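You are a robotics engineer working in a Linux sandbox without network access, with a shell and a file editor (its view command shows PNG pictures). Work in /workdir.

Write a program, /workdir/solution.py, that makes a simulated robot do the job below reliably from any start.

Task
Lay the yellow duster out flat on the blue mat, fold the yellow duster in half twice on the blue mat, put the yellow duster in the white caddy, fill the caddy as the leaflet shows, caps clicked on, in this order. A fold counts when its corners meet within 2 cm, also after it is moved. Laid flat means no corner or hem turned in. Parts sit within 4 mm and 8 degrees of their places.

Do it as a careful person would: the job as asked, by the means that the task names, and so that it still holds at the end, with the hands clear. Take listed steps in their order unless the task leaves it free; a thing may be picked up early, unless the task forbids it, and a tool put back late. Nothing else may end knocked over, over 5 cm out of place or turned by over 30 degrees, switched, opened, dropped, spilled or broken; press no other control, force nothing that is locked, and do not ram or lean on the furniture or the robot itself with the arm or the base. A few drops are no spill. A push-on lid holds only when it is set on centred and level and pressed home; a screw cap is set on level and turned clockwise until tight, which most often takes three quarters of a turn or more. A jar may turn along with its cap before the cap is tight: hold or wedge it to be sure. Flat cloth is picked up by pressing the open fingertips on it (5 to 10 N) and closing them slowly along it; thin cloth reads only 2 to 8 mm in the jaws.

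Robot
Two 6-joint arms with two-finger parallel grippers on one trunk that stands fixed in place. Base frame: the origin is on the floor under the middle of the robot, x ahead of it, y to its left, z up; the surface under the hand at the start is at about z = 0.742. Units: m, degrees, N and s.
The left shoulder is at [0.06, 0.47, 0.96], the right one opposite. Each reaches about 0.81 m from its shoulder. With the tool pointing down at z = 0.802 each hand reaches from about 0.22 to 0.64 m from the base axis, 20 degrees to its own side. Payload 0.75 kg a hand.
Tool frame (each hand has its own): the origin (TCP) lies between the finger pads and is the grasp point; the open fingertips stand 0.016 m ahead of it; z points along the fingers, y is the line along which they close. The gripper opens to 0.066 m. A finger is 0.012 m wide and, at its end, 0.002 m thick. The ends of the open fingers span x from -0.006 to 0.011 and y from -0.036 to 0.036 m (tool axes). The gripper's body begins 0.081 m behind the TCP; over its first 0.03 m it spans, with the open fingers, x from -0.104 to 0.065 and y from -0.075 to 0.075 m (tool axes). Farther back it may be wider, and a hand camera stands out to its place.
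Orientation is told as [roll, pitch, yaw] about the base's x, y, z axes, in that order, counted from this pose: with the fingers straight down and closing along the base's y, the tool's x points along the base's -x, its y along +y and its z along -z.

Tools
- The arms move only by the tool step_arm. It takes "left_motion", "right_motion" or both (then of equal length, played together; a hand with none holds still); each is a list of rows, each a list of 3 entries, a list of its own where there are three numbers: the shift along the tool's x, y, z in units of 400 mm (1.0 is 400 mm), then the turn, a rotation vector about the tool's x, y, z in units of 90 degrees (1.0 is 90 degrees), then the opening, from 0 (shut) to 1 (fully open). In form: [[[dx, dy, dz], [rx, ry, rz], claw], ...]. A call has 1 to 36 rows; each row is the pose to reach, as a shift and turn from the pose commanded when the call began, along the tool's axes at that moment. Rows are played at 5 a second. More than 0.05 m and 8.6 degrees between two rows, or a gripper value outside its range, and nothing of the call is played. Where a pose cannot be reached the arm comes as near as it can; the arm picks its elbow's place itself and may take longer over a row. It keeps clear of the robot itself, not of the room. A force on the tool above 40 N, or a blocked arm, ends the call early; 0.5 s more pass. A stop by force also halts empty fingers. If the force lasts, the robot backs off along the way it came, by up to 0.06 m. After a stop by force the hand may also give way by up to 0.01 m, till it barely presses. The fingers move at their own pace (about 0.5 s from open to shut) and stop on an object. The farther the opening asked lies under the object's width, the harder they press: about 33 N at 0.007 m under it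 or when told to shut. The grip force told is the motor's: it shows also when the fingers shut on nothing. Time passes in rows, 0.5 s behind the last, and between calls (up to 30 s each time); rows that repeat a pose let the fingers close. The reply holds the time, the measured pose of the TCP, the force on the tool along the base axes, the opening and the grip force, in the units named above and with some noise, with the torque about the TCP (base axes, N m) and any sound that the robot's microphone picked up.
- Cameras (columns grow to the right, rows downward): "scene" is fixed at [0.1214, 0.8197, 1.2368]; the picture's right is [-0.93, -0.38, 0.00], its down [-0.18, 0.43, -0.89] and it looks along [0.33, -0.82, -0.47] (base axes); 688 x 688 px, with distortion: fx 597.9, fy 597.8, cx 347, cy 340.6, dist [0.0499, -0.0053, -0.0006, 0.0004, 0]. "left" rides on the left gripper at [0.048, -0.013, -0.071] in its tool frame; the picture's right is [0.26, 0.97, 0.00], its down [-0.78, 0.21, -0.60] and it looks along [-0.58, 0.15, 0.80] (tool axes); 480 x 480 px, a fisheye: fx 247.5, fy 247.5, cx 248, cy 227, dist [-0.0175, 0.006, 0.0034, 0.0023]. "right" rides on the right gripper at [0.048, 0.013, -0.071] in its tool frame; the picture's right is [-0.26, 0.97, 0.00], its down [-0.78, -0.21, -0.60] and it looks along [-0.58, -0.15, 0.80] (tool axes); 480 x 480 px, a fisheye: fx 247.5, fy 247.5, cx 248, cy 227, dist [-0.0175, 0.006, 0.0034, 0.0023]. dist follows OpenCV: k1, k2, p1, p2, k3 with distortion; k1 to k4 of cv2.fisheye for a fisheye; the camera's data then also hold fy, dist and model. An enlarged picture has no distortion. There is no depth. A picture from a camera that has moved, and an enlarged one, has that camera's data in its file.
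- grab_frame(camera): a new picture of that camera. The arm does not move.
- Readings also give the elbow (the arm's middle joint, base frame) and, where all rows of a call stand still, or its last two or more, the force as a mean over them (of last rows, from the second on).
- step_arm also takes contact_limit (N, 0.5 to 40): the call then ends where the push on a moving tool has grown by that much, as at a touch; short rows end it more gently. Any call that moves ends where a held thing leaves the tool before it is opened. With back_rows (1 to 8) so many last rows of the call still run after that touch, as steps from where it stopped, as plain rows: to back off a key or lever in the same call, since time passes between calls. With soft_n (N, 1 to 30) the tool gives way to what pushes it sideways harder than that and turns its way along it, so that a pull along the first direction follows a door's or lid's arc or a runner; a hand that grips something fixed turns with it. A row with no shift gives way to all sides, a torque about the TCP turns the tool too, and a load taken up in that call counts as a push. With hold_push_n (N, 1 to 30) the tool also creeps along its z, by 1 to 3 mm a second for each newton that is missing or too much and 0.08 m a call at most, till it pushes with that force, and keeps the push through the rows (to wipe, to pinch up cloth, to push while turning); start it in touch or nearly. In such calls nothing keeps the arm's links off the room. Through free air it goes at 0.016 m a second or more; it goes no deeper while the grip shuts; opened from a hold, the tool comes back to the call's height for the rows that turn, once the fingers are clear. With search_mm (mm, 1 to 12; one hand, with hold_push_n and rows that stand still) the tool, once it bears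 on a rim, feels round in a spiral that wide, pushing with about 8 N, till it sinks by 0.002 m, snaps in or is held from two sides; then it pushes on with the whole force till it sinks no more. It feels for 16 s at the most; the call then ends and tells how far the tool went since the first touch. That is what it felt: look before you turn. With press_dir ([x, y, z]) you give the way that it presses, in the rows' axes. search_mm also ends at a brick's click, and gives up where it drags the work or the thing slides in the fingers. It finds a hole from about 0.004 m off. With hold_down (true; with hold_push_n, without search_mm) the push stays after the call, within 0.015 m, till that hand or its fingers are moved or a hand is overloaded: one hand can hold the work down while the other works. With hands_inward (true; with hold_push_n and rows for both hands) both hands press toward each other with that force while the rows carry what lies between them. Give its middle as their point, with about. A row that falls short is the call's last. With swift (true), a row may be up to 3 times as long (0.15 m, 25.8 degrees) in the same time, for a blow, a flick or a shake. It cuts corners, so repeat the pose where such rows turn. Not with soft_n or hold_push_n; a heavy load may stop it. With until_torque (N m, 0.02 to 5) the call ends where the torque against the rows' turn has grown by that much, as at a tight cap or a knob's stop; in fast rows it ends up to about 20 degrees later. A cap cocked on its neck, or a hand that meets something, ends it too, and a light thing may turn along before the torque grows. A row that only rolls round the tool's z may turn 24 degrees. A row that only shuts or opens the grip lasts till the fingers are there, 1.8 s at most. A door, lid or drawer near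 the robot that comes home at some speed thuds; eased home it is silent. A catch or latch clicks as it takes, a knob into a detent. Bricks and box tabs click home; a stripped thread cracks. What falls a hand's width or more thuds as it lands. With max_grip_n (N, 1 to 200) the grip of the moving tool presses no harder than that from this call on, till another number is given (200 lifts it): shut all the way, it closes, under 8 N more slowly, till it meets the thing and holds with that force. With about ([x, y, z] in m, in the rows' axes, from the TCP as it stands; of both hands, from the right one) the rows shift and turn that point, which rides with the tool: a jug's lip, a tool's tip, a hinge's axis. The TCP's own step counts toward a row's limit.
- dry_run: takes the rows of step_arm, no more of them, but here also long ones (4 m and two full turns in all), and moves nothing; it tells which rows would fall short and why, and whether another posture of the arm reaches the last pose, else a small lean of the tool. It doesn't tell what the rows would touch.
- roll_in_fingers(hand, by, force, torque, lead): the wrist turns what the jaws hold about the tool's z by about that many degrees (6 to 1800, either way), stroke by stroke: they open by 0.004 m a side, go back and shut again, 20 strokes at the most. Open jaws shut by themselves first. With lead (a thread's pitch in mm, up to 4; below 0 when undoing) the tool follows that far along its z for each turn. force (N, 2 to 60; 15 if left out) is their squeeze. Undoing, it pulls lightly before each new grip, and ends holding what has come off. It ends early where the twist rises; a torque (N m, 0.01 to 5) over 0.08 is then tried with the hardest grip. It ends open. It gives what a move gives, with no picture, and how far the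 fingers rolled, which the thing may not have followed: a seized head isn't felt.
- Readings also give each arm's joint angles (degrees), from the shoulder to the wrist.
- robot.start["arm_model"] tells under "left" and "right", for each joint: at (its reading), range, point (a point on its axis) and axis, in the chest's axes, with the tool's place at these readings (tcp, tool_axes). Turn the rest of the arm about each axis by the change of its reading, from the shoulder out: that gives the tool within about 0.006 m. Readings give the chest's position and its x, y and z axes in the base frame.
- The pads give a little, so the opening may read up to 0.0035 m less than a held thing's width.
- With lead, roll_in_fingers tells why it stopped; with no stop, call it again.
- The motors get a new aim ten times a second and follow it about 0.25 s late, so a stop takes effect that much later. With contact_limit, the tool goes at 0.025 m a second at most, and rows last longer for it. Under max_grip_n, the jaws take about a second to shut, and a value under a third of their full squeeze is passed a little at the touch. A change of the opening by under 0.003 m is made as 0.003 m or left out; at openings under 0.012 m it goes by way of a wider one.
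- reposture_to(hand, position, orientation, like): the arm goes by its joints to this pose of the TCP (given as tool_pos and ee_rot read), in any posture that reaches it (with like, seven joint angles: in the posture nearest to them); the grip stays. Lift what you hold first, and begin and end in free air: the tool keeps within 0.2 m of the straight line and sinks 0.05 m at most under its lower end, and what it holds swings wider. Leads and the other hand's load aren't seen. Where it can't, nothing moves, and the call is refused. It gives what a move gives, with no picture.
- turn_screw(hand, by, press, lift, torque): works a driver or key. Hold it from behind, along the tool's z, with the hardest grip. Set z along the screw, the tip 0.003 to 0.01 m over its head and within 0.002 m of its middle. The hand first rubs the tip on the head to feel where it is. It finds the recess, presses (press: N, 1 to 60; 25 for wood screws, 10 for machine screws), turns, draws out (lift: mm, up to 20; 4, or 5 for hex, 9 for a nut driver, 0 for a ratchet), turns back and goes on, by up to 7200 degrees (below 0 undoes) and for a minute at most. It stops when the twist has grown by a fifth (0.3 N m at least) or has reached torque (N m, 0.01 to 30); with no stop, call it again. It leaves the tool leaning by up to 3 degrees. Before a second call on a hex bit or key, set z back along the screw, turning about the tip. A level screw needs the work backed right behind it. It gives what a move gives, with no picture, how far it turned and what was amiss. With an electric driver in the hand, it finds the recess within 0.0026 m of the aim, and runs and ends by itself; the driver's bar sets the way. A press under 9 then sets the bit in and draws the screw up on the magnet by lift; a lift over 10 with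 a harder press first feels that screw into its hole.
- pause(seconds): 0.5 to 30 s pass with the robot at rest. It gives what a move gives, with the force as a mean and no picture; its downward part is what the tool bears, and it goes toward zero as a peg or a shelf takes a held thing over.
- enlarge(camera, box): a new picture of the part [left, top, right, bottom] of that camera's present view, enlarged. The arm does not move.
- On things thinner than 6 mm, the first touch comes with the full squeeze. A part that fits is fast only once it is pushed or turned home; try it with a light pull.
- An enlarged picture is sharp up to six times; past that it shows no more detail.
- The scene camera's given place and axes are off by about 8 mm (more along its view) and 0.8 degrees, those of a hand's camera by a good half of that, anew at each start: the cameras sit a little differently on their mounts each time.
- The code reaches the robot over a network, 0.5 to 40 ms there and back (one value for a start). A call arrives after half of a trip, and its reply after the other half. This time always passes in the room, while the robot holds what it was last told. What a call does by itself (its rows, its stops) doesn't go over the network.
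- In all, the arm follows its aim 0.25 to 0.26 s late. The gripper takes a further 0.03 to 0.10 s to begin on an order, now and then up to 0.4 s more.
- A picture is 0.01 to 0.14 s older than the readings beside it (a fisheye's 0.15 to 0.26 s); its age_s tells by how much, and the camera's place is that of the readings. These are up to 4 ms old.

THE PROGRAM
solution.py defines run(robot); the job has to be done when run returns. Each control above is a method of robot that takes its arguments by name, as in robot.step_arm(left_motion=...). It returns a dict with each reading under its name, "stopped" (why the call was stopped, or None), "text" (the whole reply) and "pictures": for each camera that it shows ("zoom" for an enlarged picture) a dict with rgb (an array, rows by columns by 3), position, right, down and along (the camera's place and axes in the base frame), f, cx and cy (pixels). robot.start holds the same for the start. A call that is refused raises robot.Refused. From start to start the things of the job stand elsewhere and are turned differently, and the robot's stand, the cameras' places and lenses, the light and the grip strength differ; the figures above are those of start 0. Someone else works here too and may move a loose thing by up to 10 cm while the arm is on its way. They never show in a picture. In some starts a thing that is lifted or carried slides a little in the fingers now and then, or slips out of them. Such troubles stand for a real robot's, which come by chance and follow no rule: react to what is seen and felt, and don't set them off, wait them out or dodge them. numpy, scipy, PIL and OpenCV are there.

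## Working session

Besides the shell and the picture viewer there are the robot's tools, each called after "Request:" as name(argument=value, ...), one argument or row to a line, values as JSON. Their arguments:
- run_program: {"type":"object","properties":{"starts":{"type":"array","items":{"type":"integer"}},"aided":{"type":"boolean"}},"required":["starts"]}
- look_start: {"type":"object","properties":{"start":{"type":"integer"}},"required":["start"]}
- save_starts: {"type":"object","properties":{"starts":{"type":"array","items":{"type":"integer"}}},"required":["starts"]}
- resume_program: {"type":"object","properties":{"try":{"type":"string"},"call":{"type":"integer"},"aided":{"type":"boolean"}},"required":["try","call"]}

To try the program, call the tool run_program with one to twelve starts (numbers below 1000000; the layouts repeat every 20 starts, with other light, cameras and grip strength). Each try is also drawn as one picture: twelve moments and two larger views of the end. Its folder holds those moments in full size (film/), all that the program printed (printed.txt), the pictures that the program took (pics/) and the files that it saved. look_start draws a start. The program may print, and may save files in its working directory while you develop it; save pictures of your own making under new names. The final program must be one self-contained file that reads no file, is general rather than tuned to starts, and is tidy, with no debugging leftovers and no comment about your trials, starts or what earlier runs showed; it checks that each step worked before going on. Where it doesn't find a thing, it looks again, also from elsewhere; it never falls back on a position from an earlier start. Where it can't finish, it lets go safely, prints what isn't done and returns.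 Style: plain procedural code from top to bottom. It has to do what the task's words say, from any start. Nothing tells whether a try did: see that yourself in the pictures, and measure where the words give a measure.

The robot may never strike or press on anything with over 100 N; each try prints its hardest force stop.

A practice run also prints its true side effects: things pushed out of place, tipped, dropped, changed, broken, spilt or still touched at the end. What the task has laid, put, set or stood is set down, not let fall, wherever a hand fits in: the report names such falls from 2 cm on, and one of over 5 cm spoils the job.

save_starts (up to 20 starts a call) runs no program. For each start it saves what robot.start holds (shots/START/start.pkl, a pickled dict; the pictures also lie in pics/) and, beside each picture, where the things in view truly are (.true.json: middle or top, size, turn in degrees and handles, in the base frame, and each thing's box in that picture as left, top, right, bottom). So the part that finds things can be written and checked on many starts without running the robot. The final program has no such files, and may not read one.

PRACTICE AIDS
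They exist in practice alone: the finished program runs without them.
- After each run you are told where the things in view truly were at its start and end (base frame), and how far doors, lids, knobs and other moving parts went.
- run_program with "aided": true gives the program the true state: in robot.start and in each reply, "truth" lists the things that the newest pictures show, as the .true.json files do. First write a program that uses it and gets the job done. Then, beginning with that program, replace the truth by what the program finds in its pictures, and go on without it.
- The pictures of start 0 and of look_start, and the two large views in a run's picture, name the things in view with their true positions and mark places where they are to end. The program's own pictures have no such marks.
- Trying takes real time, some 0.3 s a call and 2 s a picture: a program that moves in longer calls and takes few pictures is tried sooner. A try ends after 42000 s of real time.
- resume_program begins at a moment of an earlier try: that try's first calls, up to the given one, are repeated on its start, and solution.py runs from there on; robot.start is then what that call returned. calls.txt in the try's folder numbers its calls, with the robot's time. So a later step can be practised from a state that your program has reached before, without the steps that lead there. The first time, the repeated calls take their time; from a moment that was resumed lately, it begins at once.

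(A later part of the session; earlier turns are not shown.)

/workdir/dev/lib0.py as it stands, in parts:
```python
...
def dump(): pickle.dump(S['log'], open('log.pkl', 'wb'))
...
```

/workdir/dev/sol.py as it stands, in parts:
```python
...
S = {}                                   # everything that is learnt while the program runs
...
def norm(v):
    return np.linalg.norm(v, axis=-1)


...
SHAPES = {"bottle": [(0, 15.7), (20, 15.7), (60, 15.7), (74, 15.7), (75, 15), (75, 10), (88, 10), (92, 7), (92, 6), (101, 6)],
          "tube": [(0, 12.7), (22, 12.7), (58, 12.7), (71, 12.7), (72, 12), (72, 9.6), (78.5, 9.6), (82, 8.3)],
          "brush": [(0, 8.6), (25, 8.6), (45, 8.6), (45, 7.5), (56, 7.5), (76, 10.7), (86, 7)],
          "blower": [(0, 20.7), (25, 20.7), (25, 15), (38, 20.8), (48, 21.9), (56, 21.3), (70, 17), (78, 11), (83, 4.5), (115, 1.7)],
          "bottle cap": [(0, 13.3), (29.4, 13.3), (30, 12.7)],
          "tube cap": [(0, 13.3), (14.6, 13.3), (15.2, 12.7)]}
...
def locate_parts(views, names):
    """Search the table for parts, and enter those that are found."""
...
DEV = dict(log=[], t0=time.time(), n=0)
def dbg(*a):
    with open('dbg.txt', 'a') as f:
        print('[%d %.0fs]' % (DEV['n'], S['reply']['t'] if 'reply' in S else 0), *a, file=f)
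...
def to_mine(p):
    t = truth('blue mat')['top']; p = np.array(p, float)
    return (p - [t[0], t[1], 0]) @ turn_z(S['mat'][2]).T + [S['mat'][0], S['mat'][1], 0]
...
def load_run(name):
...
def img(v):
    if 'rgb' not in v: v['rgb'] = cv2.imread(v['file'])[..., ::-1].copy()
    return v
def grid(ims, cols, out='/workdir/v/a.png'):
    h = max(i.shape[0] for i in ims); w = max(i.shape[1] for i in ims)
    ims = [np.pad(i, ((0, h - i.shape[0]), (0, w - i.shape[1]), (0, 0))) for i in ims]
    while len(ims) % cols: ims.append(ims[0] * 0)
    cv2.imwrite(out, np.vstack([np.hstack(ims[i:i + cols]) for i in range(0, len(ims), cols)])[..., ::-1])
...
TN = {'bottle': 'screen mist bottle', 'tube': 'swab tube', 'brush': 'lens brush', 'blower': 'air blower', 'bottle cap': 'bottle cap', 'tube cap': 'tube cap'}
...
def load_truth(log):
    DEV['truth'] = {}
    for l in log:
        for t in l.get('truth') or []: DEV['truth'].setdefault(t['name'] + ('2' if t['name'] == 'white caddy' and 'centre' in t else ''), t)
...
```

```bash
cd /workdir; sed -n 1,180p src/k_partsee.py; cat > dev/t1.py <<'E'
import sys; sys.path.insert(0,'/workdir/dev')
from sol import *
for r,a,b in (('065_start5663',308,332),('065_start5679',324,335)):
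    log,views=load_run(r)
    for e in log:
        if a<=e['n']<=b: print(r[-4:],e['n'],e['call'],round(e['t'],1),'w',e['right_grip_width'],'f',e['right_grip_force'],np.round(e['right_tool_pos'],4),e['right_ee_rot'],len(e['kw'].get('right_motion',[])))
log,views=load_run('065_start5674')
vs=[img(v) for v in views if 29<=v['n']<=40]
grid([cv2.resize(v['rgb'],(480,480)) for v in vs],3)
print([(v['n'],v['camera']) for v in vs], S['gain'])
E
python3 dev/t1.py
```

```text
# ---------------------------------------------------------------- seeing the parts

GRAIN = 0.00025


def part_table(name):
    """Signed distance to a part's surface, by height along its axis (from -0.04) and distance from the axis."""
    if name not in S["tables"]:
        heights, radii = np.array(SHAPES[name]).T / 1000
        z, r = np.meshgrid(np.arange(-0.04, 0.16, GRAIN), np.arange(0, 0.06, GRAIN), indexing="ij")
        inside = r < np.interp(z, heights, radii, left=-1, right=-1)
        S["tables"][name] = GRAIN * np.where(inside, 0.5 - ndimage.distance_transform_edt(inside), ndimage.distance_transform_edt(~inside) - 0.5)
    return S["tables"][name]


def off_part(name, place, points):
    """Signed distance from points to a part whose place is its foot and its axis."""
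    along = (points - place[0]) @ place[1]
    across = norm(points - place[0] - along[..., None] * place[1])
    beyond = np.hypot(np.maximum(0, np.abs(along - 0.06) - 0.1), np.maximum(0, across - 0.06))
    return ndimage.map_coordinates(part_table(name), [(along + 0.04) / GRAIN, across / GRAIN], order=1, mode="nearest") + beyond


def middle_of(name, place):
    return place[0] + place[1] * PARTS[name][1] / 2


def off_outline(name, place, eye, directions):
    """By how much rays pass a part; below zero where they go through it."""
    depth, reach = directions @ (middle_of(name, place) - eye), PARTS[name][1] / 2 + 0.01
    for count in (25, 9):
        depths = depth[:, None] + np.linspace(-reach, reach, count)
        offs = off_part(name, place, eye + directions[:, None] * depths[..., None])
        depth, reach = depths[np.arange(len(depth)), offs.argmin(1)], 2 * reach / (count - 1)
    return offs.min(1)


def on_label(name, place, eye, directions):
    """Tells which rays pass a part at the height of its label, whose edges are no outline."""
    bands, lean = COLOURS[name][1:], directions @ place[1]
    height = ((eye - place[0]) @ place[1] - lean * (directions @ (eye - place[0]))) / (1.0001 - lean ** 2)
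    return (len(bands) > 1) & (bands[0][1] - 6 < 1000 * height) & (1000 * height < bands[-1][0] + 6)


def colour_mask(view, colour):
    if colour not in view:
        h, s, v = hsv(view)
        view[colour] = {"teal": (h > 162) & (h < 194) & (s > 0.38) & (v > 22), "orange": (h > 20) & (h < 39.5) & (s > 0.62) & (v > 35),
                        "red": ((h < 17) | (h > 340)) & (s > 0.36) & (v > 18), "dark": (v < 62) & (s < 0.36),
                        "plain": ((s < 0.3) & (v > 66)) | ((h > 200) & (h < 245) & (s > 0.25) & (v > 40))}[colour]
    return view[colour]


def outline_rays(view, mask):
    """Rays to the points where a mask borders on the table, the mat or the caddy."""
    contours = [c[:, 0] for c in cv2.findContours(tidy(mask).astype(np.uint8), cv2.RETR_LIST, cv2.CHAIN_APPROX_NONE)[0] if len(c) > 12]
    if not contours:
        return np.zeros((0, 3))
    points = np.vstack(contours)
    gy, gx = np.gradient(cv2.GaussianBlur(mask.astype(np.float32), (0, 0), 2))
    outward = -unit(np.c_[gx[points[:, 1], points[:, 0]], gy[points[:, 1], points[:, 0]]])
    steps = np.arange(-3, 4.1, 0.5)
    lines = points[:, None] + outward[:, None] * steps[:, None]
    profile = sample(view["rgb"].astype(np.float32), lines)
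    change = profile[:, -2:].mean(1) - profile[:, :2].mean(1)
    share = np.clip(((profile - profile[:, :2].mean(1, keepdims=True)) * change[:, None]).sum(2) / (norm(change)[:, None] ** 2 + 1e-6), 0, 1)
    keep = sample(colour_mask(view, "plain").astype(np.float32), lines[:, -2:]).min(1) > 0.6
    return rays(view, (points + outward * (steps[-1] + 0.25 - share.sum(1) * 0.5)[:, None])[keep])


def rings_of(name, place, count=24):
    """Points round a part at each step of its shape."""
    a = unit(np.cross(place[1], [0.3, 0.9, 0.1] if abs(place[1][2]) > 0.5 else UP))
    around = np.outer(np.cos(np.arange(count) * 2 * np.pi / count), a) + np.outer(np.sin(np.arange(count) * 2 * np.pi / count), np.cross(place[1], a))
    return np.array([place[0] + z / 1000 * place[1] + r / 1000 * around for z, r in SHAPES[name]])


def in_well(name, place):
    """Tells whether a part's foot is down in its well."""
    return name in WELLS and "caddy" in S and norm((place[0] - well_floor(name))[:2]) < 0.012 and place[0][2] < RIM_Z - 0.002


def drawn(view, name, place):
    """A picture of a part: 2 where it shows its colour, 1 elsewhere on it, 0 beside it."""
    sunk = 1000 * (RIM_Z - place[0][2]) if in_well(name, place) else 0
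    image = np.zeros(view["rgb"].shape[:2], np.uint8)
    rings = np.round(np.clip(project(view, rings_of(name, place)), -2000, 2000)).astype(np.int32)
    heights = np.array(SHAPES[name])[:, 0]
    for i in np.argsort(-np.abs((heights[1:] + heights[:-1]) / 2000 - (view["p"] - place[0]) @ place[1])):
        coloured = any(max(low, sunk - 3) <= heights[i] and heights[i + 1] <= high for low, high in COLOURS[name][1:])
        cv2.fillConvexPoly(image, cv2.convexHull(rings[i:i + 2].reshape(-1, 2)), 1 + coloured)
    return image


def fit_part(name, views, place, spread, gate=0.008, axes=np.eye(3)):
    """Fit a part's place to its outline. Its middle shifts along and turns about the axes, within about so much each.

    Returns the place, and the share of its coloured skin that is seen where it should be."""
    edges = []
    for view in views:
        mask = colour_mask(view, COLOURS[name][0])
        if name == "blower":
            mask = mask | (colour_mask(view, "dark") & ~grow(finger_mask(view), 4 + int(view["f"] / 60)))
        found = thin_out(outline_rays(view, mask), 1500)
        if in_well(name, place):
            at_rim = view["p"] + found * ((RIM_Z - view["p"][2]) / found[:, 2:])
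            found = found[norm(at_rim[:, :2] - well_floor(name)[:2]) > WELLS[name][1] + 0.003]
        if len(found):
            offs = np.abs(off_outline(name, place, view["p"], found))
            rivals = [np.abs(off_outline(other, there, view["p"], found)) for other, there in S["parts"].items()
                      if other != name and COLOURS[other][0] == COLOURS[name][0]]
            edges.append((view["p"], thin_out(found[offs < np.min(rivals + [np.full(len(offs), gate)], axis=0)], 160)))
    edges = [(eye, found, np.where(on_label(name, place, eye, found), -0.0007, -1)) for eye, found in edges if len(found) > 5]
    spread = np.array(spread, float)

    def placed(x):
        axis = rotvec(axes @ np.radians(x[3:] * spread[3:])) @ place[1]
        return middle_of(name, place) + axes @ (x[:3] * spread[:3]) - axis * PARTS[name][1] / 2, axis

    def errors(x, scale):
        e = np.concatenate([np.maximum(off_outline(name, placed(x), eye, found), least) for eye, found, least in edges])
        return np.r_[np.sign(e) * np.sqrt(np.log1p((e / scale) ** 2)), 2 * x]

    x = np.zeros(6)
    for scale in (gate / 2, 0.0012, 0.0005) if edges else ():
        x = least_squares(errors, x, args=(scale,), max_nfev=8, ftol=1e-3).x
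    return placed(x), skin_share(name, views, placed(x))


def skin_share(name, views, place):
    """Of the part's coloured skin that is not hidden, the share that shows its colour."""
    right = wrong = 0.0
    for view in views:
        skin = ~grow(drawn(view, name, place) < 2, 2)
        for other, there in S["parts"].items():
            if other != name and norm(middle_of(other, there) - view["p"]) < norm(middle_of(name, place) - view["p"]):
                skin &= drawn(view, other, there) == 0
        right += (skin & colour_mask(view, COLOURS[name][0])).sum() / (skin.sum() + 20)
        wrong += (skin & colour_mask(view, "plain")).sum() / (skin.sum() + 20)
    return (right + 0.01) / (right + wrong + 0.02)


def locate_parts(views, names):
    """Search the table for parts, and enter those that are found."""
    plan = PLAN[::2, ::2]
    levels = np.arange(0.006, 0.08, 0.008)
    pixels = [[project(view, np.dstack([plan, np.full(plan.shape[:2], TABLE_Z + z)])) for view in views] for z in levels]
    for name in sorted(names, key=lambda name: -PARTS[name][0] * PARTS[name][1]):
        colour, *bands = COLOURS[name]
        signs = []
        for view in views:
            taken = [drawn(view, other, place) for other, place in S["parts"].items() if other != name]
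            free = ~grow(np.any(taken, axis=0), 1) if taken else True
            signs.append(((colour_mask(view, colour) - 0.7 * colour_mask(view, "plain")) * free).astype(np.float32))
        score = np.mean([sample(sign, at) for z, level in zip(levels, pixels) if any(a + 3 < 1000 * z < b - 2 for a, b in bands)
                         for sign, at in zip(signs, level)], axis=0)
        score = cv2.GaussianBlur(score, (0, 0), 1.5)
        xy = plan[np.unravel_index(score.argmax(), score.shape)]
        place, share = fit_part(name, views, (at_height(xy, ground_at(xy)), UP), (0.005, 0.005, 0, 0, 0, 0))
        dbg('located', name, round(float(score.max()), 2), round(share, 2), off_truth(name, place))  #DBG
        if (score.max() > 0.2 and share > 0.8) or (score.max() > 0.33 and share > 0.55):
            S["parts"][name] = place
        else:
            S["parts"].pop(name, None)


def viewpoint(hand, target, distance, swing=0.0):
    """A pose from which the hand looks at a point from about so far, and from one side if it swings."""
    for tilt in np.arange(20, 56, 5):
        R = facing(bearing(hand, target) + swing * (60 - tilt) / 40, tilt)
        p = target - distance * R[:, 2]
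        p = at_height(p, max(p[2], 0.9))
        if reachable(hand, p, R, 0.01):
            return p, R, JAW
    R = facing(bearing(hand, target), 10)
    return pulled_in(hand, at_height(target, max(target[2] + distance, 0.9)), R), R, JAW


5663 308 step_arm 403.1 w 0.0381 f 0.2 [ 0.6484 -0.3609  0.8732] [-2.8, -24.8, 59.2] 5Traceback (most recent call last):
  File "/workdir/dev/t1.py", line 6, in <module>
    if a<=e['n']<=b: print(r[-4:],e['n'],e['call'],round(e['t'],1),'w',e['right_grip_width'],'f',e['right_grip_force'],np.round(e['right_tool_pos'],4),e['right_ee_rot'],len(e['kw'].get('right_motion',[])))
                                                         ~^^^^^
KeyError: 't'
```

View /workdir/v/a.png

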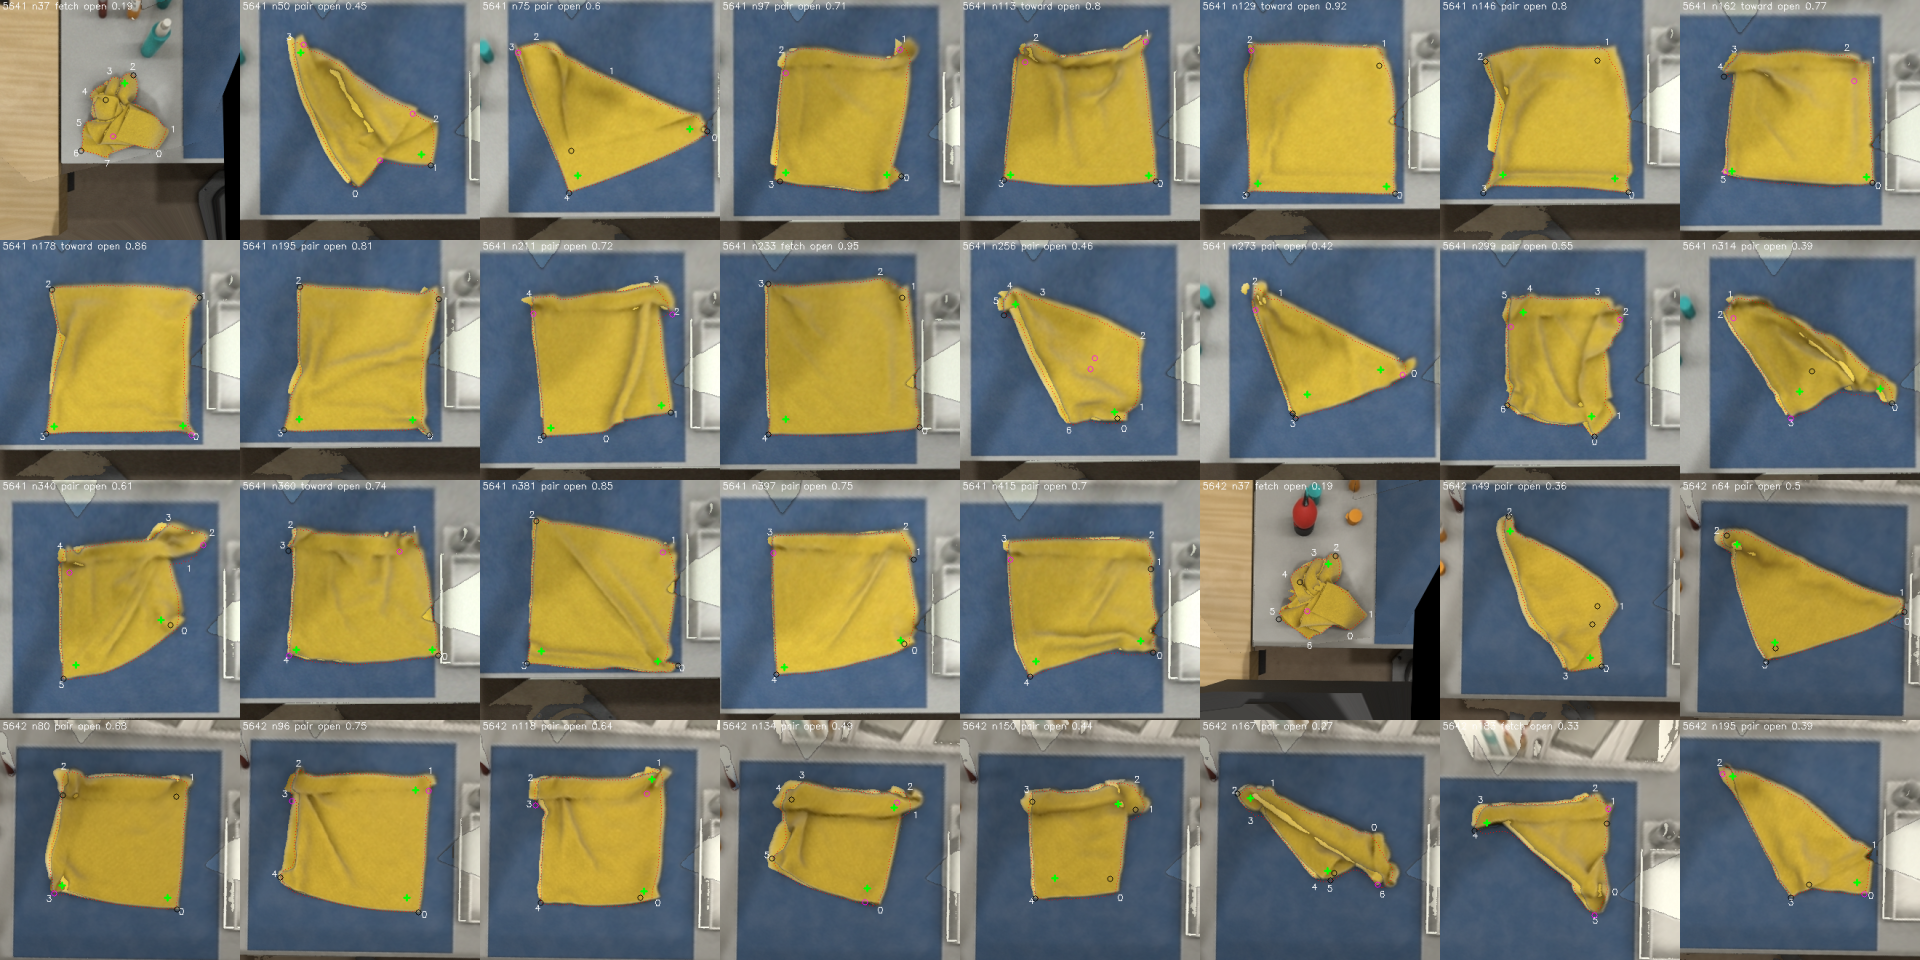

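```bash
cd /workdir; sed -i "s/if a<=e\['n'\]<=b:/if a<=e['n']<=b and 't' in e:/" dev/t1.py; python3 dev/t1.py
```

```text
5663 308 step_arm 403.1 w 0.0381 f 0.2 [ 0.6484 -0.3609  0.8732] [-2.8, -24.8, 59.2] 5
5663 311 step_arm 406.0 w 0.0 f 12.2 [ 0.6594 -0.3478  0.8568] [-1.5, -11.2, 13.0] 10
5663 312 step_arm 407.7 w 0.0 f 12.8 [ 0.6588 -0.3483  0.8497] [-1.6, -11.2, 13.0] 6
5663 313 step_arm 409.0 w 0.0 f 12.5 [ 0.6571 -0.3483  0.849 ] [-1.5, -10.7, 13.0] 4
5663 314 step_arm 410.3 w 0.0 f 12.4 [ 0.6571 -0.3488  0.8487] [-1.6, -10.7, 12.9] 4
5663 315 step_arm 411.8 w 0.0 f 11.8 [ 0.6569 -0.3487  0.8485] [-1.6, -10.4, 12.9] 4
5663 316 step_arm 413.1 w 0.0 f 12.2 [ 0.6556 -0.349   0.8475] [-1.6, -10.1, 13.0] 4
5663 317 step_arm 414.4 w 0.0 f 12.3 [ 0.6561 -0.3493  0.8471] [-1.6, -10.2, 12.9] 4
5663 318 step_arm 415.4 w 0.0 f 0.3 [ 0.656  -0.35    0.8498] [-1.7, -10.3, 12.9] 2
5663 319 step_arm 416.1 w 0.0 f 0.0 [ 0.6592 -0.3469  0.8529] [-1.1, -11.2, 13.3] 1
5663 320 step_arm 417.6 w 0.0659 f 0.1 [ 0.6548 -0.3482  0.9032] [-1.2, -11.2, 13.4] 5
5663 321 step_arm 419.7 w 0.0266 f 0.1 [ 0.656  -0.3472  0.8439] [-1.0, -10.1, 13.4] 6
5663 322 step_arm 420.4 w 0.0255 f 12.4 [ 0.6564 -0.3476  0.8471] [-1.1, -10.2, 13.5] 1
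5663 323 step_arm 421.1 w 0.0255 f 12.3 [ 0.6597 -0.3486  0.8576] [-1.5, -11.5, 12.9] 1
5663 324 step_arm 422.9 w 0.0056 f 0.1 [ 0.6561 -0.3471  0.8442] [-1.3, -10.2, 12.9] 6
5663 325 step_arm 423.6 w 0.0 f 25.6 [ 0.6606 -0.3467  0.8496] [-1.5, -11.7, 13.5] 1
5663 326 step_arm 425.1 w 0.0659 f 0.0 [ 0.6553 -0.349   0.8994] [-1.2, -11.4, 13.2] 5
5663 327 step_arm 427.1 w 0.03 f 0.1 [ 0.6588 -0.3488  0.8501] [-1.4, -10.8, 13.4] 6
5663 328 step_arm 427.8 w 0.0141 f 0.0 [ 0.6588 -0.3485  0.8521] [-1.3, -11.2, 13.2] 1
5663 329 step_arm 428.5 w 0.0 f 16.4 [ 0.6579 -0.3493  0.8526] [-1.4, -10.9, 13.0] 1
5663 330 step_arm 429.2 w 0.0 f 16.9 [ 0.6608 -0.348   0.859 ] [-1.2, -11.6, 13.1] 1
5663 331 step_arm 430.9 w 0.0 f 16.1 [ 0.6586 -0.349   0.8441] [-1.3, -10.8, 13.2] 6
5663 332 step_arm 432.2 w 0.0 f 16.7 [ 0.6576 -0.3492  0.8434] [-1.4, -10.6, 13.2] 4
5679 324 step_arm 424.7 w 0.0 f 0.0 [ 0.6204 -0.2941  0.8495] [-2.0, -7.7, 19.5] 1
5679 325 step_arm 426.5 w 0.066 f 0.0 [ 0.6171 -0.2958  0.8975] [-2.2, -7.4, 19.0] 5
5679 326 step_arm 428.6 w 0.0265 f 0.6 [ 0.6189 -0.295   0.8476] [-2.1, -7.0, 19.2] 6
5679 327 step_arm 429.3 w 0.0258 f 12.5 [ 0.6192 -0.2943  0.8473] [-1.9, -7.3, 19.4] 1
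5679 328 step_arm 430.0 w 0.0258 f 12.3 [ 0.6214 -0.2934  0.8554] [-1.9, -8.2, 19.5] 1
5679 329 step_arm 431.8 w 0.0258 f 12.6 [ 0.6183 -0.2942  0.8451] [-1.9, -7.5, 19.8] 6
5679 330 step_arm 433.1 w 0.0258 f 12.4 [ 0.6174 -0.2945  0.845 ] [-1.9, -7.3, 19.8] 4
5679 331 step_arm 434.4 w 0.0258 f 13.1 [ 0.6173 -0.2944  0.8446] [-1.8, -7.2, 19.8] 4
5679 332 step_arm 435.7 w 0.0258 f 12.9 [ 0.6166 -0.2945  0.8443] [-1.8, -7.0, 19.8] 4
5679 333 step_arm 437.1 w 0.0258 f 12.5 [ 0.6165 -0.2946  0.8442] [-1.8, -6.8, 19.8] 4
5679 334 step_arm 438.2 w 0.0258 f 12.6 [ 0.6171 -0.2945  0.844 ] [-1.8, -7.0, 19.8] 3
5679 335 step_arm 439.2 w 0.0129 f 5.1 [ 0.5893 -0.3013  0.7838] [-1.3, 1.1, 19.9] 3
[(30, 'left'), (32, 'left'), (33, 'scene'), (35, 'left'), (37, 'left'), (38, 'scene'), (40, 'left')] {'left': array([0.9524, 0.9877, 1.0596]), 'right': array([1.0191, 1.1034, 1.194 ])}
```

View /workdir/v/a.png

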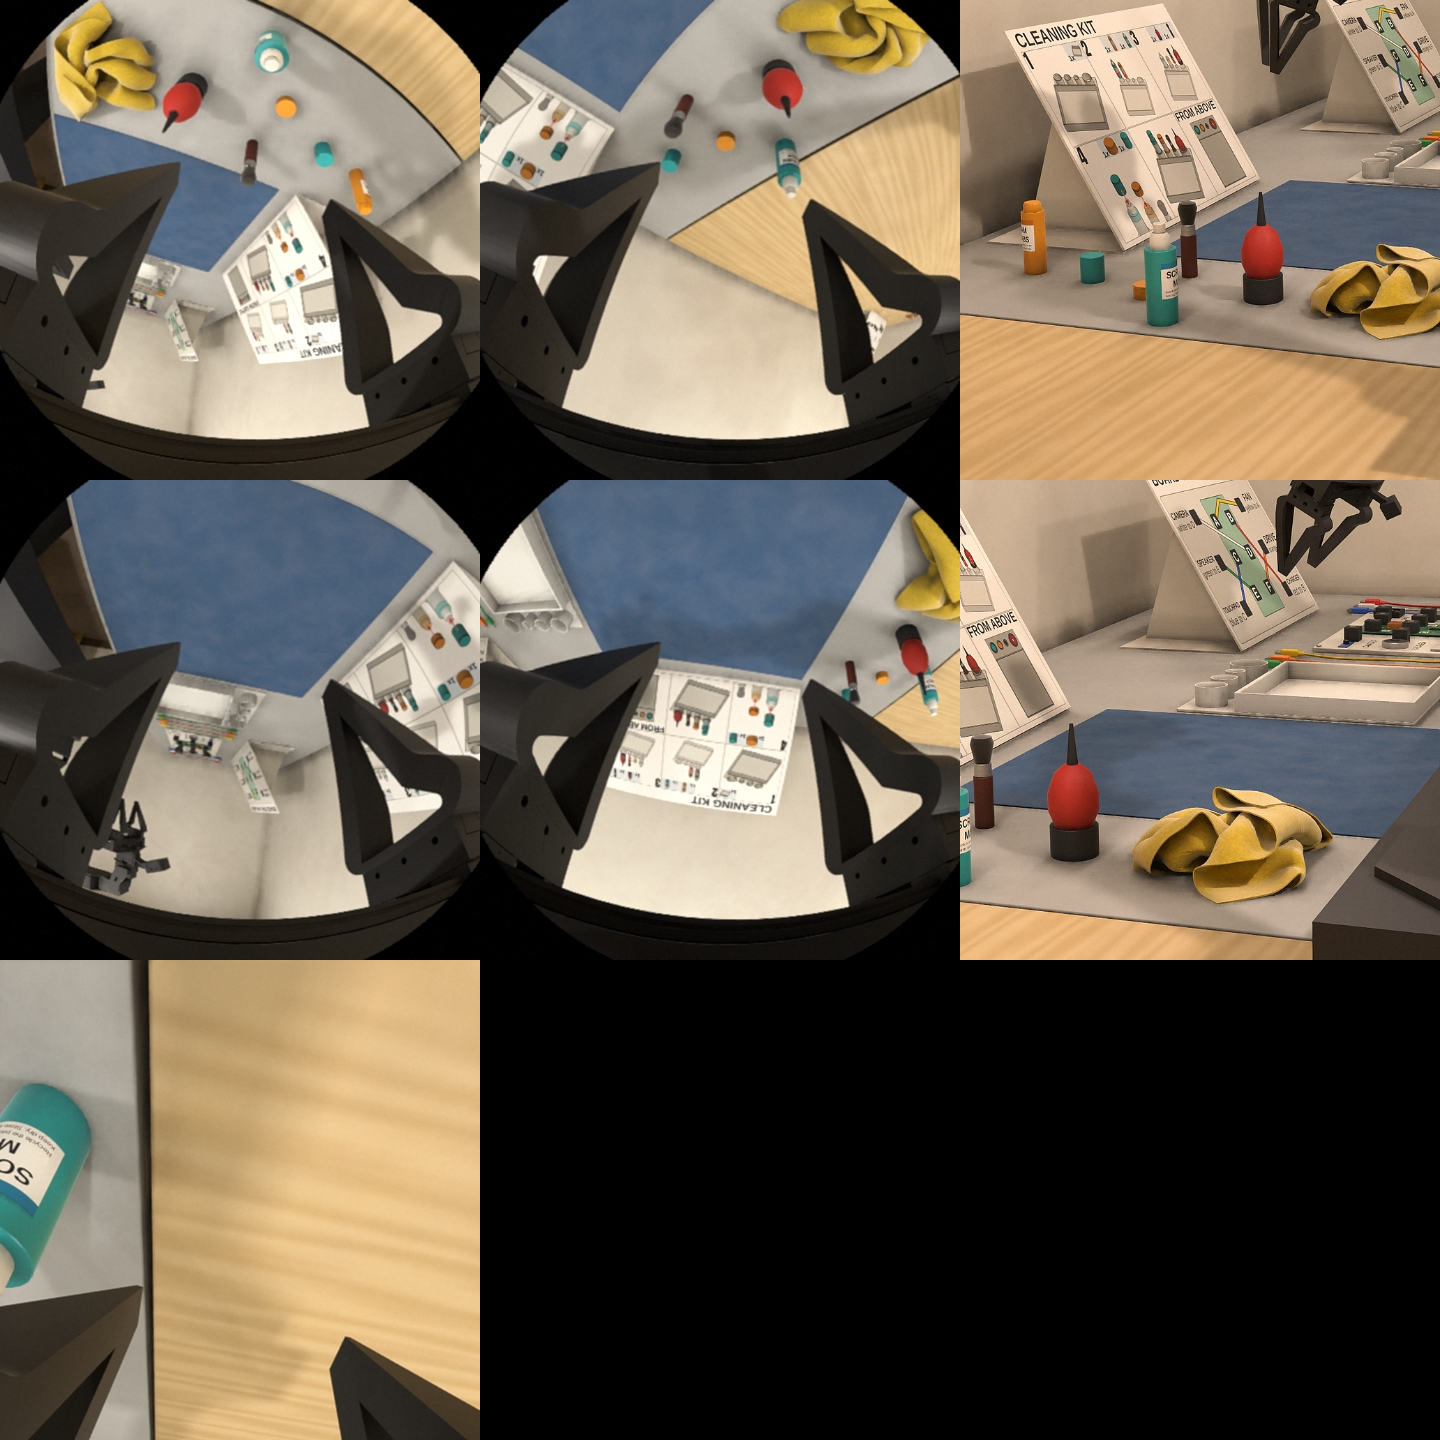

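```bash
cd /workdir; cat > dev/bench_locate.py <<'E'
import sys,glob,os,re,pickle
sys.path.insert(0,'/workdir/dev')
import sol
from sol import *
sol.dbg=lambda *a:None
def cases():
    out=[]
    for d in sorted(glob.glob('/workdir/runs/0[3-9]*')):
        if not os.path.exists(d+'/dbg.txt') or not os.path.exists(d+'/log.pkl'): continue
        ns=sorted({int(l[1:].split()[0]) for l in open(d+'/dbg.txt') if '] located' in l})
        if ns and ns[0]<45: out.append((os.path.basename(d),ns))
    return out
if __name__=='__main__':
    C=cases(); print(len(C))
    bad=0
    for name,ns in C:
        for l in open('/workdir/runs/'+name+'/dbg.txt'):
            m=re.match(r'\[(\d+) \d+s\] located (.*?) ([\d.]+) ([\d.]+) err \[(.*?),(.*?),',l)
            if m:
                sc,sh,e=float(m[3]),float(m[4]),np.hypot(float(m[5]),float(m[6]))
                ok=(sc>.2 and sh>.8) or (sc>.33 and sh>.55)
                if (ok and e>9) or (not ok and int(m[1])==ns[0]): print(name,m[1],m[2],sc,sh,round(e),'ACCEPTED' if ok else 'rejected')
E
python3 dev/bench_locate.py; sed -n 60,143p src/d_camera.py
```

```text
127
030_start2100 82 bottle 0.44 0.64 16 ACCEPTED
030_start2100 107 bottle 0.49 0.61 11 ACCEPTED
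030_start2201 80 bottle 0.22 0.96 173 ACCEPTED
030_start2201 107 bottle 0.22 0.96 188 ACCEPTED
030_start2201 134 bottle 0.22 0.96 176 ACCEPTED
030_start2201 161 bottle 0.22 0.96 185 ACCEPTED
030_start2201 188 bottle 0.22 0.97 194 ACCEPTED
030_start2201 215 bottle 0.22 0.96 151 ACCEPTED
030_start2314 49 bottle 0.31 0.97 10 ACCEPTED
031_start2100 125 bottle 0.45 0.83 15 ACCEPTED
032_start2201 414 blower 0.78 0.89 19 ACCEPTED
032_start2314 29 bottle 0.41 0.33 14 rejected
033_start3043 29 tube cap 0.33 0.99 446 ACCEPTED
033_start3043 446 bottle cap 0.26 0.98 258 ACCEPTED
033_start3043 483 bottle cap 0.22 0.98 254 ACCEPTED
033_start3043 520 bottle cap 0.23 0.98 252 ACCEPTED
033_start3043 557 bottle cap 0.27 0.96 263 ACCEPTED
033_start3043 564 bottle cap 0.32 0.99 198 ACCEPTED
033_start3043 601 bottle cap 0.26 0.99 255 ACCEPTED
033_start3043 638 bottle cap 0.24 0.98 261 ACCEPTED
033_start3043 645 bottle cap 0.32 0.99 201 ACCEPTED
033_start3158 29 bottle cap 0.94 0.81 11 ACCEPTED
033_start3158 34 bottle 0.48 0.78 14 ACCEPTED
033_start3158 258 bottle cap 0.23 0.98 245 ACCEPTED
033_start3158 283 bottle cap 0.23 0.98 245 ACCEPTED
033_start3158 308 bottle cap 0.23 0.98 245 ACCEPTED
033_start3158 333 bottle cap 0.23 0.98 245 ACCEPTED
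033_start3158 358 bottle cap 0.23 0.98 245 ACCEPTED
033_start3158 378 bottle cap 0.21 0.96 411 ACCEPTED
033_start3158 405 bottle cap 0.23 0.98 245 ACCEPTED
033_start3158 430 bottle cap 0.23 0.98 245 ACCEPTED
033_start3215 29 bottle 0.52 0.46 172 rejected
033_start3237 29 bottle 0.54 0.53 128 rejected
034_start3366 33 brush 0.19 0.99 2 rejected
034_start3366 38 tube cap 0.49 0.82 10 ACCEPTED
034_start3380 43 brush 0.42 0.59 22 ACCEPTED
034_start3380 84 brush 0.42 0.65 17 ACCEPTED
034_start3380 142 brush 0.41 0.63 18 ACCEPTED
034_start3380 194 brush 0.41 0.65 14 ACCEPTED
034_start3415 33 bottle 0.57 0.48 174 rejected
035_start4285 33 tube cap 0.16 0.51 1 rejected
035_start4285 38 tube cap 0.23 0.94 856 ACCEPTED
035_start4317 33 bottle 0.53 0.47 129 rejected
044_start5426 33 brush 0.02 0.62 358 rejected
044_start5426 33 tube cap 0.33 0.4 594 rejected
044_start5426 38 tube cap 0.33 0.95 623 ACCEPTED
045_start5521 33 bottle 0.39 0.3 105 rejected
045_start5523 33 tube cap 0.33 0.99 446 ACCEPTED
045_start5532 33 bottle 0.64 0.34 16 rejected
045_start5532 33 brush 0.61 0.9 12 ACCEPTED
045_start5532 33 bottle cap 0.98 0.95 11 ACCEPTED
045_start5538 33 brush 0.45 0.67 12 ACCEPTED
061_start5563 33 blower 0.63 0.77 10 ACCEPTED
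061_start5563 33 brush 0.19 0.95 242 rejected
061_start5563 33 tube cap 0.32 0.99 440 ACCEPTED
061_start5563 38 brush 0.27 0.99 265 ACCEPTED
061_start5577 33 bottle 0.47 0.45 130 rejected
062_start5595 33 tube cap 0.33 0.98 470 ACCEPTED
063_start5602 33 tube cap 0.33 0.92 850 ACCEPTED
064_start5641 759 tube cap 0.77 0.67 35 ACCEPTED
064_start5641 773 tube cap 0.91 0.94 99 ACCEPTED
064_start5641 787 tube cap 0.95 1.0 109 ACCEPTED
064_start5641 840 tube cap 0.9 0.98 202 ACCEPTED
064_start5643 33 brush 0.32 0.63 4 rejected
064_start5648 33 brush 0.32 0.77 1 rejected
064_start5658 33 brush 0.14 0.93 2 rejected
064_start5658 476 bottle 0.37 0.78 9 ACCEPTED
064_start5658 573 brush 0.27 0.94 25 ACCEPTED
064_start5658 580 brush 0.26 0.91 28 ACCEPTED
064_start5658 587 brush 0.27 0.93 25 ACCEPTED
064_start5658 594 brush 0.27 0.94 25 ACCEPTED
064_start5658 601 brush 0.26 0.91 28 ACCEPTED
064_start5658 608 brush 0.26 0.93 25 ACCEPTED
064_start5658 615 brush 0.26 0.91 28 ACCEPTED
064_start5665 682 brush 0.54 0.95 26 ACCEPTED
064_start5665 693 brush 0.53 0.97 33 ACCEPTED
064_start5665 706 brush 0.52 0.96 33 ACCEPTED
064_start5665 719 brush 0.52 0.97 34 ACCEPTED
064_start5665 732 brush 0.52 0.97 34 ACCEPTED
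064_start5665 743 brush 0.52 0.96 33 ACCEPTED
064_start5665 756 brush 0.54 0.97 33 ACCEPTED
065_start5666 33 brush 0.17 0.99 1 rejected
065_start5674 33 blower 0.53 0.64 15 ACCEPTED
065_start5674 33 bottle 0.3 0.84 85 ACCEPTED
065_start5674 33 brush 0.16 0.52 114 rejected
065_start5674 38 brush 0.28 0.97 110 ACCEPTED
065_start5674 50 bottle 0.26 0.85 85 ACCEPTED
065_start5675 33 bottle 0.43 0.39 170 rejected
065_start5677 33 bottle 0.54 0.53 130 rejected
def camera_pixels(view, X):
    """Pixels of points given in the camera's own axes."""
    if view.get("model") == "fisheye":
        k, r = view["dist"], np.maximum(np.hypot(X[..., 0], X[..., 1]), 1e-9)
        t = np.minimum(np.arctan2(r, X[..., 2]), 1.5)
        s = t * (1 + t ** 2 * (k[0] + t ** 2 * (k[1] + t ** 2 * (k[2] + t ** 2 * k[3])))) / r
        x, y = X[..., 0] * s, X[..., 1] * s
    else:
        depth = np.maximum(X[..., 2], 1e-3)
        x, y = np.clip(X[..., 0] / depth, -2, 2), np.clip(X[..., 1] / depth, -2, 2)
        if "dist" in view:
            k, r2 = view["dist"], x * x + y * y
            s = 1 + r2 * (k[0] + r2 * (k[1] + r2 * k[4]))
            x, y = x * s + 2 * k[2] * x * y + k[3] * (r2 + 2 * x * x), y * s + k[2] * (r2 + 2 * y * y) + 2 * k[3] * x * y
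    return np.stack([x * view["f"] + view["cx"], y * view.get("fy", view["f"]) + view["cy"]], -1)


def project(view, points):
    return camera_pixels(view, (np.asarray(points, float) - view["p"]) @ view["R"])


def rays(view, pixels):
    return camera_rays(view, pixels) @ view["R"].T


def on_plane(view, pixels, z):
    d = rays(view, pixels)
    return view["p"] + d * ((z - view["p"][2]) / np.minimum(d[:, 2], -1e-3))[:, None]


def sample(image, pixels, outside=0):
    """Values of an image at an (n, m, 2) array of pixels."""
    pixels = pixels.astype(np.float32)
    return cv2.remap(image, pixels[..., 0], pixels[..., 1], cv2.INTER_LINEAR, borderValue=(outside,) * 3)


def hsv(view):
    """Hue in degrees, saturation from 0 to 1 and value, with the table white-balanced to grey 160."""
    if "hsv" not in view:
        rgb = cv2.GaussianBlur(view["rgb"].astype(np.float32), (0, 0), 0.8) * np.float32(S["gain"].get(view["camera"], 1))
        view["hsv"] = cv2.split(cv2.cvtColor(rgb, cv2.COLOR_RGB2HSV))
    return view["hsv"]


def finger_mask(view):
    """Where a picture shows fingers."""
    mask = np.zeros(view["rgb"].shape[:2], np.uint8)
    for tool in view["hands"]:
        for finger in np.split(finger_points(*tool), 2):
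            if (((finger - view["p"]) @ view["R"])[:, 2] > 0.01).all():
                cv2.fillConvexPoly(mask, cv2.convexHull(np.clip(project(view, finger), -2000, 2000).astype(np.int32)), 1)
    return mask > 0


def disc(radius):
    return cv2.getStructuringElement(cv2.MORPH_ELLIPSE, (2 * radius + 1, 2 * radius + 1))


def tidy(mask, radius=1):
    return cv2.morphologyEx(mask.astype(np.uint8), cv2.MORPH_OPEN, disc(radius)) > 0


def grow(mask, radius):
    return cv2.dilate(mask.astype(np.uint8), disc(radius)) > 0


def mat_mask(view):
    h, s, v = hsv(view)
    return tidy((h > 196) & (h < 244) & (s > 0.27) & (v > 45))


def balance_white(views):
    """Take each camera's colour cast from the grey table round the mat."""
    greys = {}
    for view in views:
        mat, (h, s, v) = mat_mask(view), hsv(view)
        if mat.sum() > 1000:
            ring = grow(mat, 8) & ~grow(mat, 3) & (s < 0.25) & (v > np.median(v[mat]))
            greys.setdefault(view["camera"], []).append(view["rgb"][ring])
    for camera, pixels in greys.items():
        if len(np.vstack(pixels)) > 200:
            S["gain"][camera] = 160 / np.median(np.vstack(pixels), axis=0)
    for view in views:
        del view["hsv"]
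```

```bash
cd /workdir; cat > dev/mk_locate.py <<'E'
import sys,glob,os,re,pickle
sys.path.insert(0,'/workdir/dev')
import sol
from sol import *
from bench_locate import cases
T={}
for k in range(20):
    T[k]={}
    for f in glob.glob('/workdir/shots/%d/**/*.true.json'%k,recursive=True):
        d=json.load(open(f))
        for t in (d if isinstance(d,list) else d.get('things',d.get('truth',[]))): T[k].setdefault(t['name'],t)
out=[]
for name,ns in cases():
    try: log,views=load_run(name)
    except Exception as e: print(name,e); continue
    load_truth(log); tr=dict(T[int(name.split('start')[1].split('_')[0])%20]); tr.update(DEV['truth']); DEV['truth']=tr
    if not all(t in tr for t in list(TN.values())+['blue mat']): print('no truth',name); continue
    true={n:to_mine(tr[t]['centre'])[:2] for n,t in TN.items()}
    stages=[]
    for i,n in enumerate(ns):
        if n!=ns[0]+5*i: break
        vs=[v for v in views if n-4<=v['n']<=n]
        if len(vs)==3 and all('file' in v for v in vs): stages.append([{k:x for k,x in v.items() if k!='truth'} for v in vs])
    if stages: out.append(dict(name=name,true=true,stages=stages,S={k:S[k] for k in ('mat','gain','caddy','shoulder') if k in S}))
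pickle.dump(out,open('/workdir/dev/locate_cases.pkl','wb')); print(len(out),sum(len(c['stages']) for c in out))
E
python3 dev/mk_locate.py
cat > dev/run_locate.py <<'E'
import sys,pickle,time
sys.path.insert(0,'/workdir/dev')
import sol
from sol import *
from multiprocessing import Pool
cv2.setNumThreads(1)
C=pickle.load(open('/workdir/dev/locate_cases.pkl','rb'))
def one(c):
    lines=[]; sol.dbg=lambda *a:lines.append(a); sol.off_truth=lambda n,p:round(norm(p[0][:2]-c['true'][n])*1000)
    S.clear(); S.update(c['S'],parts={},tables={},stowed=set()); t0=time.time()
    for k,vs in enumerate(c['stages']):
        names=[n for n in SHAPES if n not in S['parts']]
        if names: lines.append(('stage',k)); locate_parts([img(dict(v)) for v in vs],names)
    return c['name'],{n:round(norm(S['parts'][n][0][:2]-c['true'][n])*1000) if n in S['parts'] else None for n in SHAPES},lines,time.time()-t0
if __name__=='__main__':
    sel=[c for c in C if len(sys.argv)<2 or any(a in c['name'] for a in sys.argv[1:])]
    R=Pool(2).map(one,sel,1); pickle.dump(R,open('/workdir/dev/locate_out.pkl','wb'))
    for name,e,lines,t in R:
        bad={n:x for n,x in e.items() if x is None or x>8}
        if bad: print(name,bad,[l[1:] for l in lines if l[0]=='located' and l[1] in bad])
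    E=[x for r in R for x in r[1].values()]
    print(len(E),'missing',sum(x is None for x in E),'wrong',sum(x is not None and x>8 for x in E),'mean time %.1f'%np.mean([r[3] for r in R]))
E
time OMP_NUM_THREADS=1 python3 dev/run_locate.py
```

```text
84 120
044_start5426 {'tube cap': 623} [('tube cap', 0.33, np.float64(0.4), 595), ('tube cap', 0.33, np.float64(0.95), 623)]
045_start5523 {'blower': 9, 'tube cap': 446} [('blower', 0.57, np.float64(0.77), 9), ('tube cap', 0.33, np.float64(0.99), 446)]
045_start5532 {'brush': 12, 'bottle cap': 11, 'tube cap': 9} [('brush', 0.61, np.float64(0.9), 12), ('bottle cap', 0.98, np.float64(0.95), 11), ('tube cap', 0.91, np.float64(0.99), 9)]
045_start5538 {'brush': 12} [('brush', 0.45, np.float64(0.67), 12)]
061_start5563 {'brush': 265, 'blower': 10, 'tube cap': 440} [('blower', 0.63, np.float64(0.77), 10), ('brush', 0.19, np.float64(0.95), 242), ('tube cap', 0.32, np.float64(0.99), 440), ('brush', 0.27, np.float64(0.99), 265)]
061_start5574 {'bottle cap': 9} [('bottle cap', 0.96, np.float64(0.81), 9)]
062_start5595 {'tube cap': 470} [('tube cap', 0.33, np.float64(0.98), 470)]
063_start5602 {'tube cap': 849} [('tube cap', 0.33, np.float64(0.92), 849)]
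065_start5674 {'bottle': 85, 'brush': 110, 'blower': 15} [('blower', 0.53, np.float64(0.64), 15), ('bottle', 0.3, np.float64(0.84), 85), ('brush', 0.16, np.float64(0.52), 114), ('brush', 0.28, np.float64(0.97), 110)]
504 missing 0 wrong 16 mean time 2.0
real	1m26.935s
user	2m49.339s
sys	0m1.025s
```

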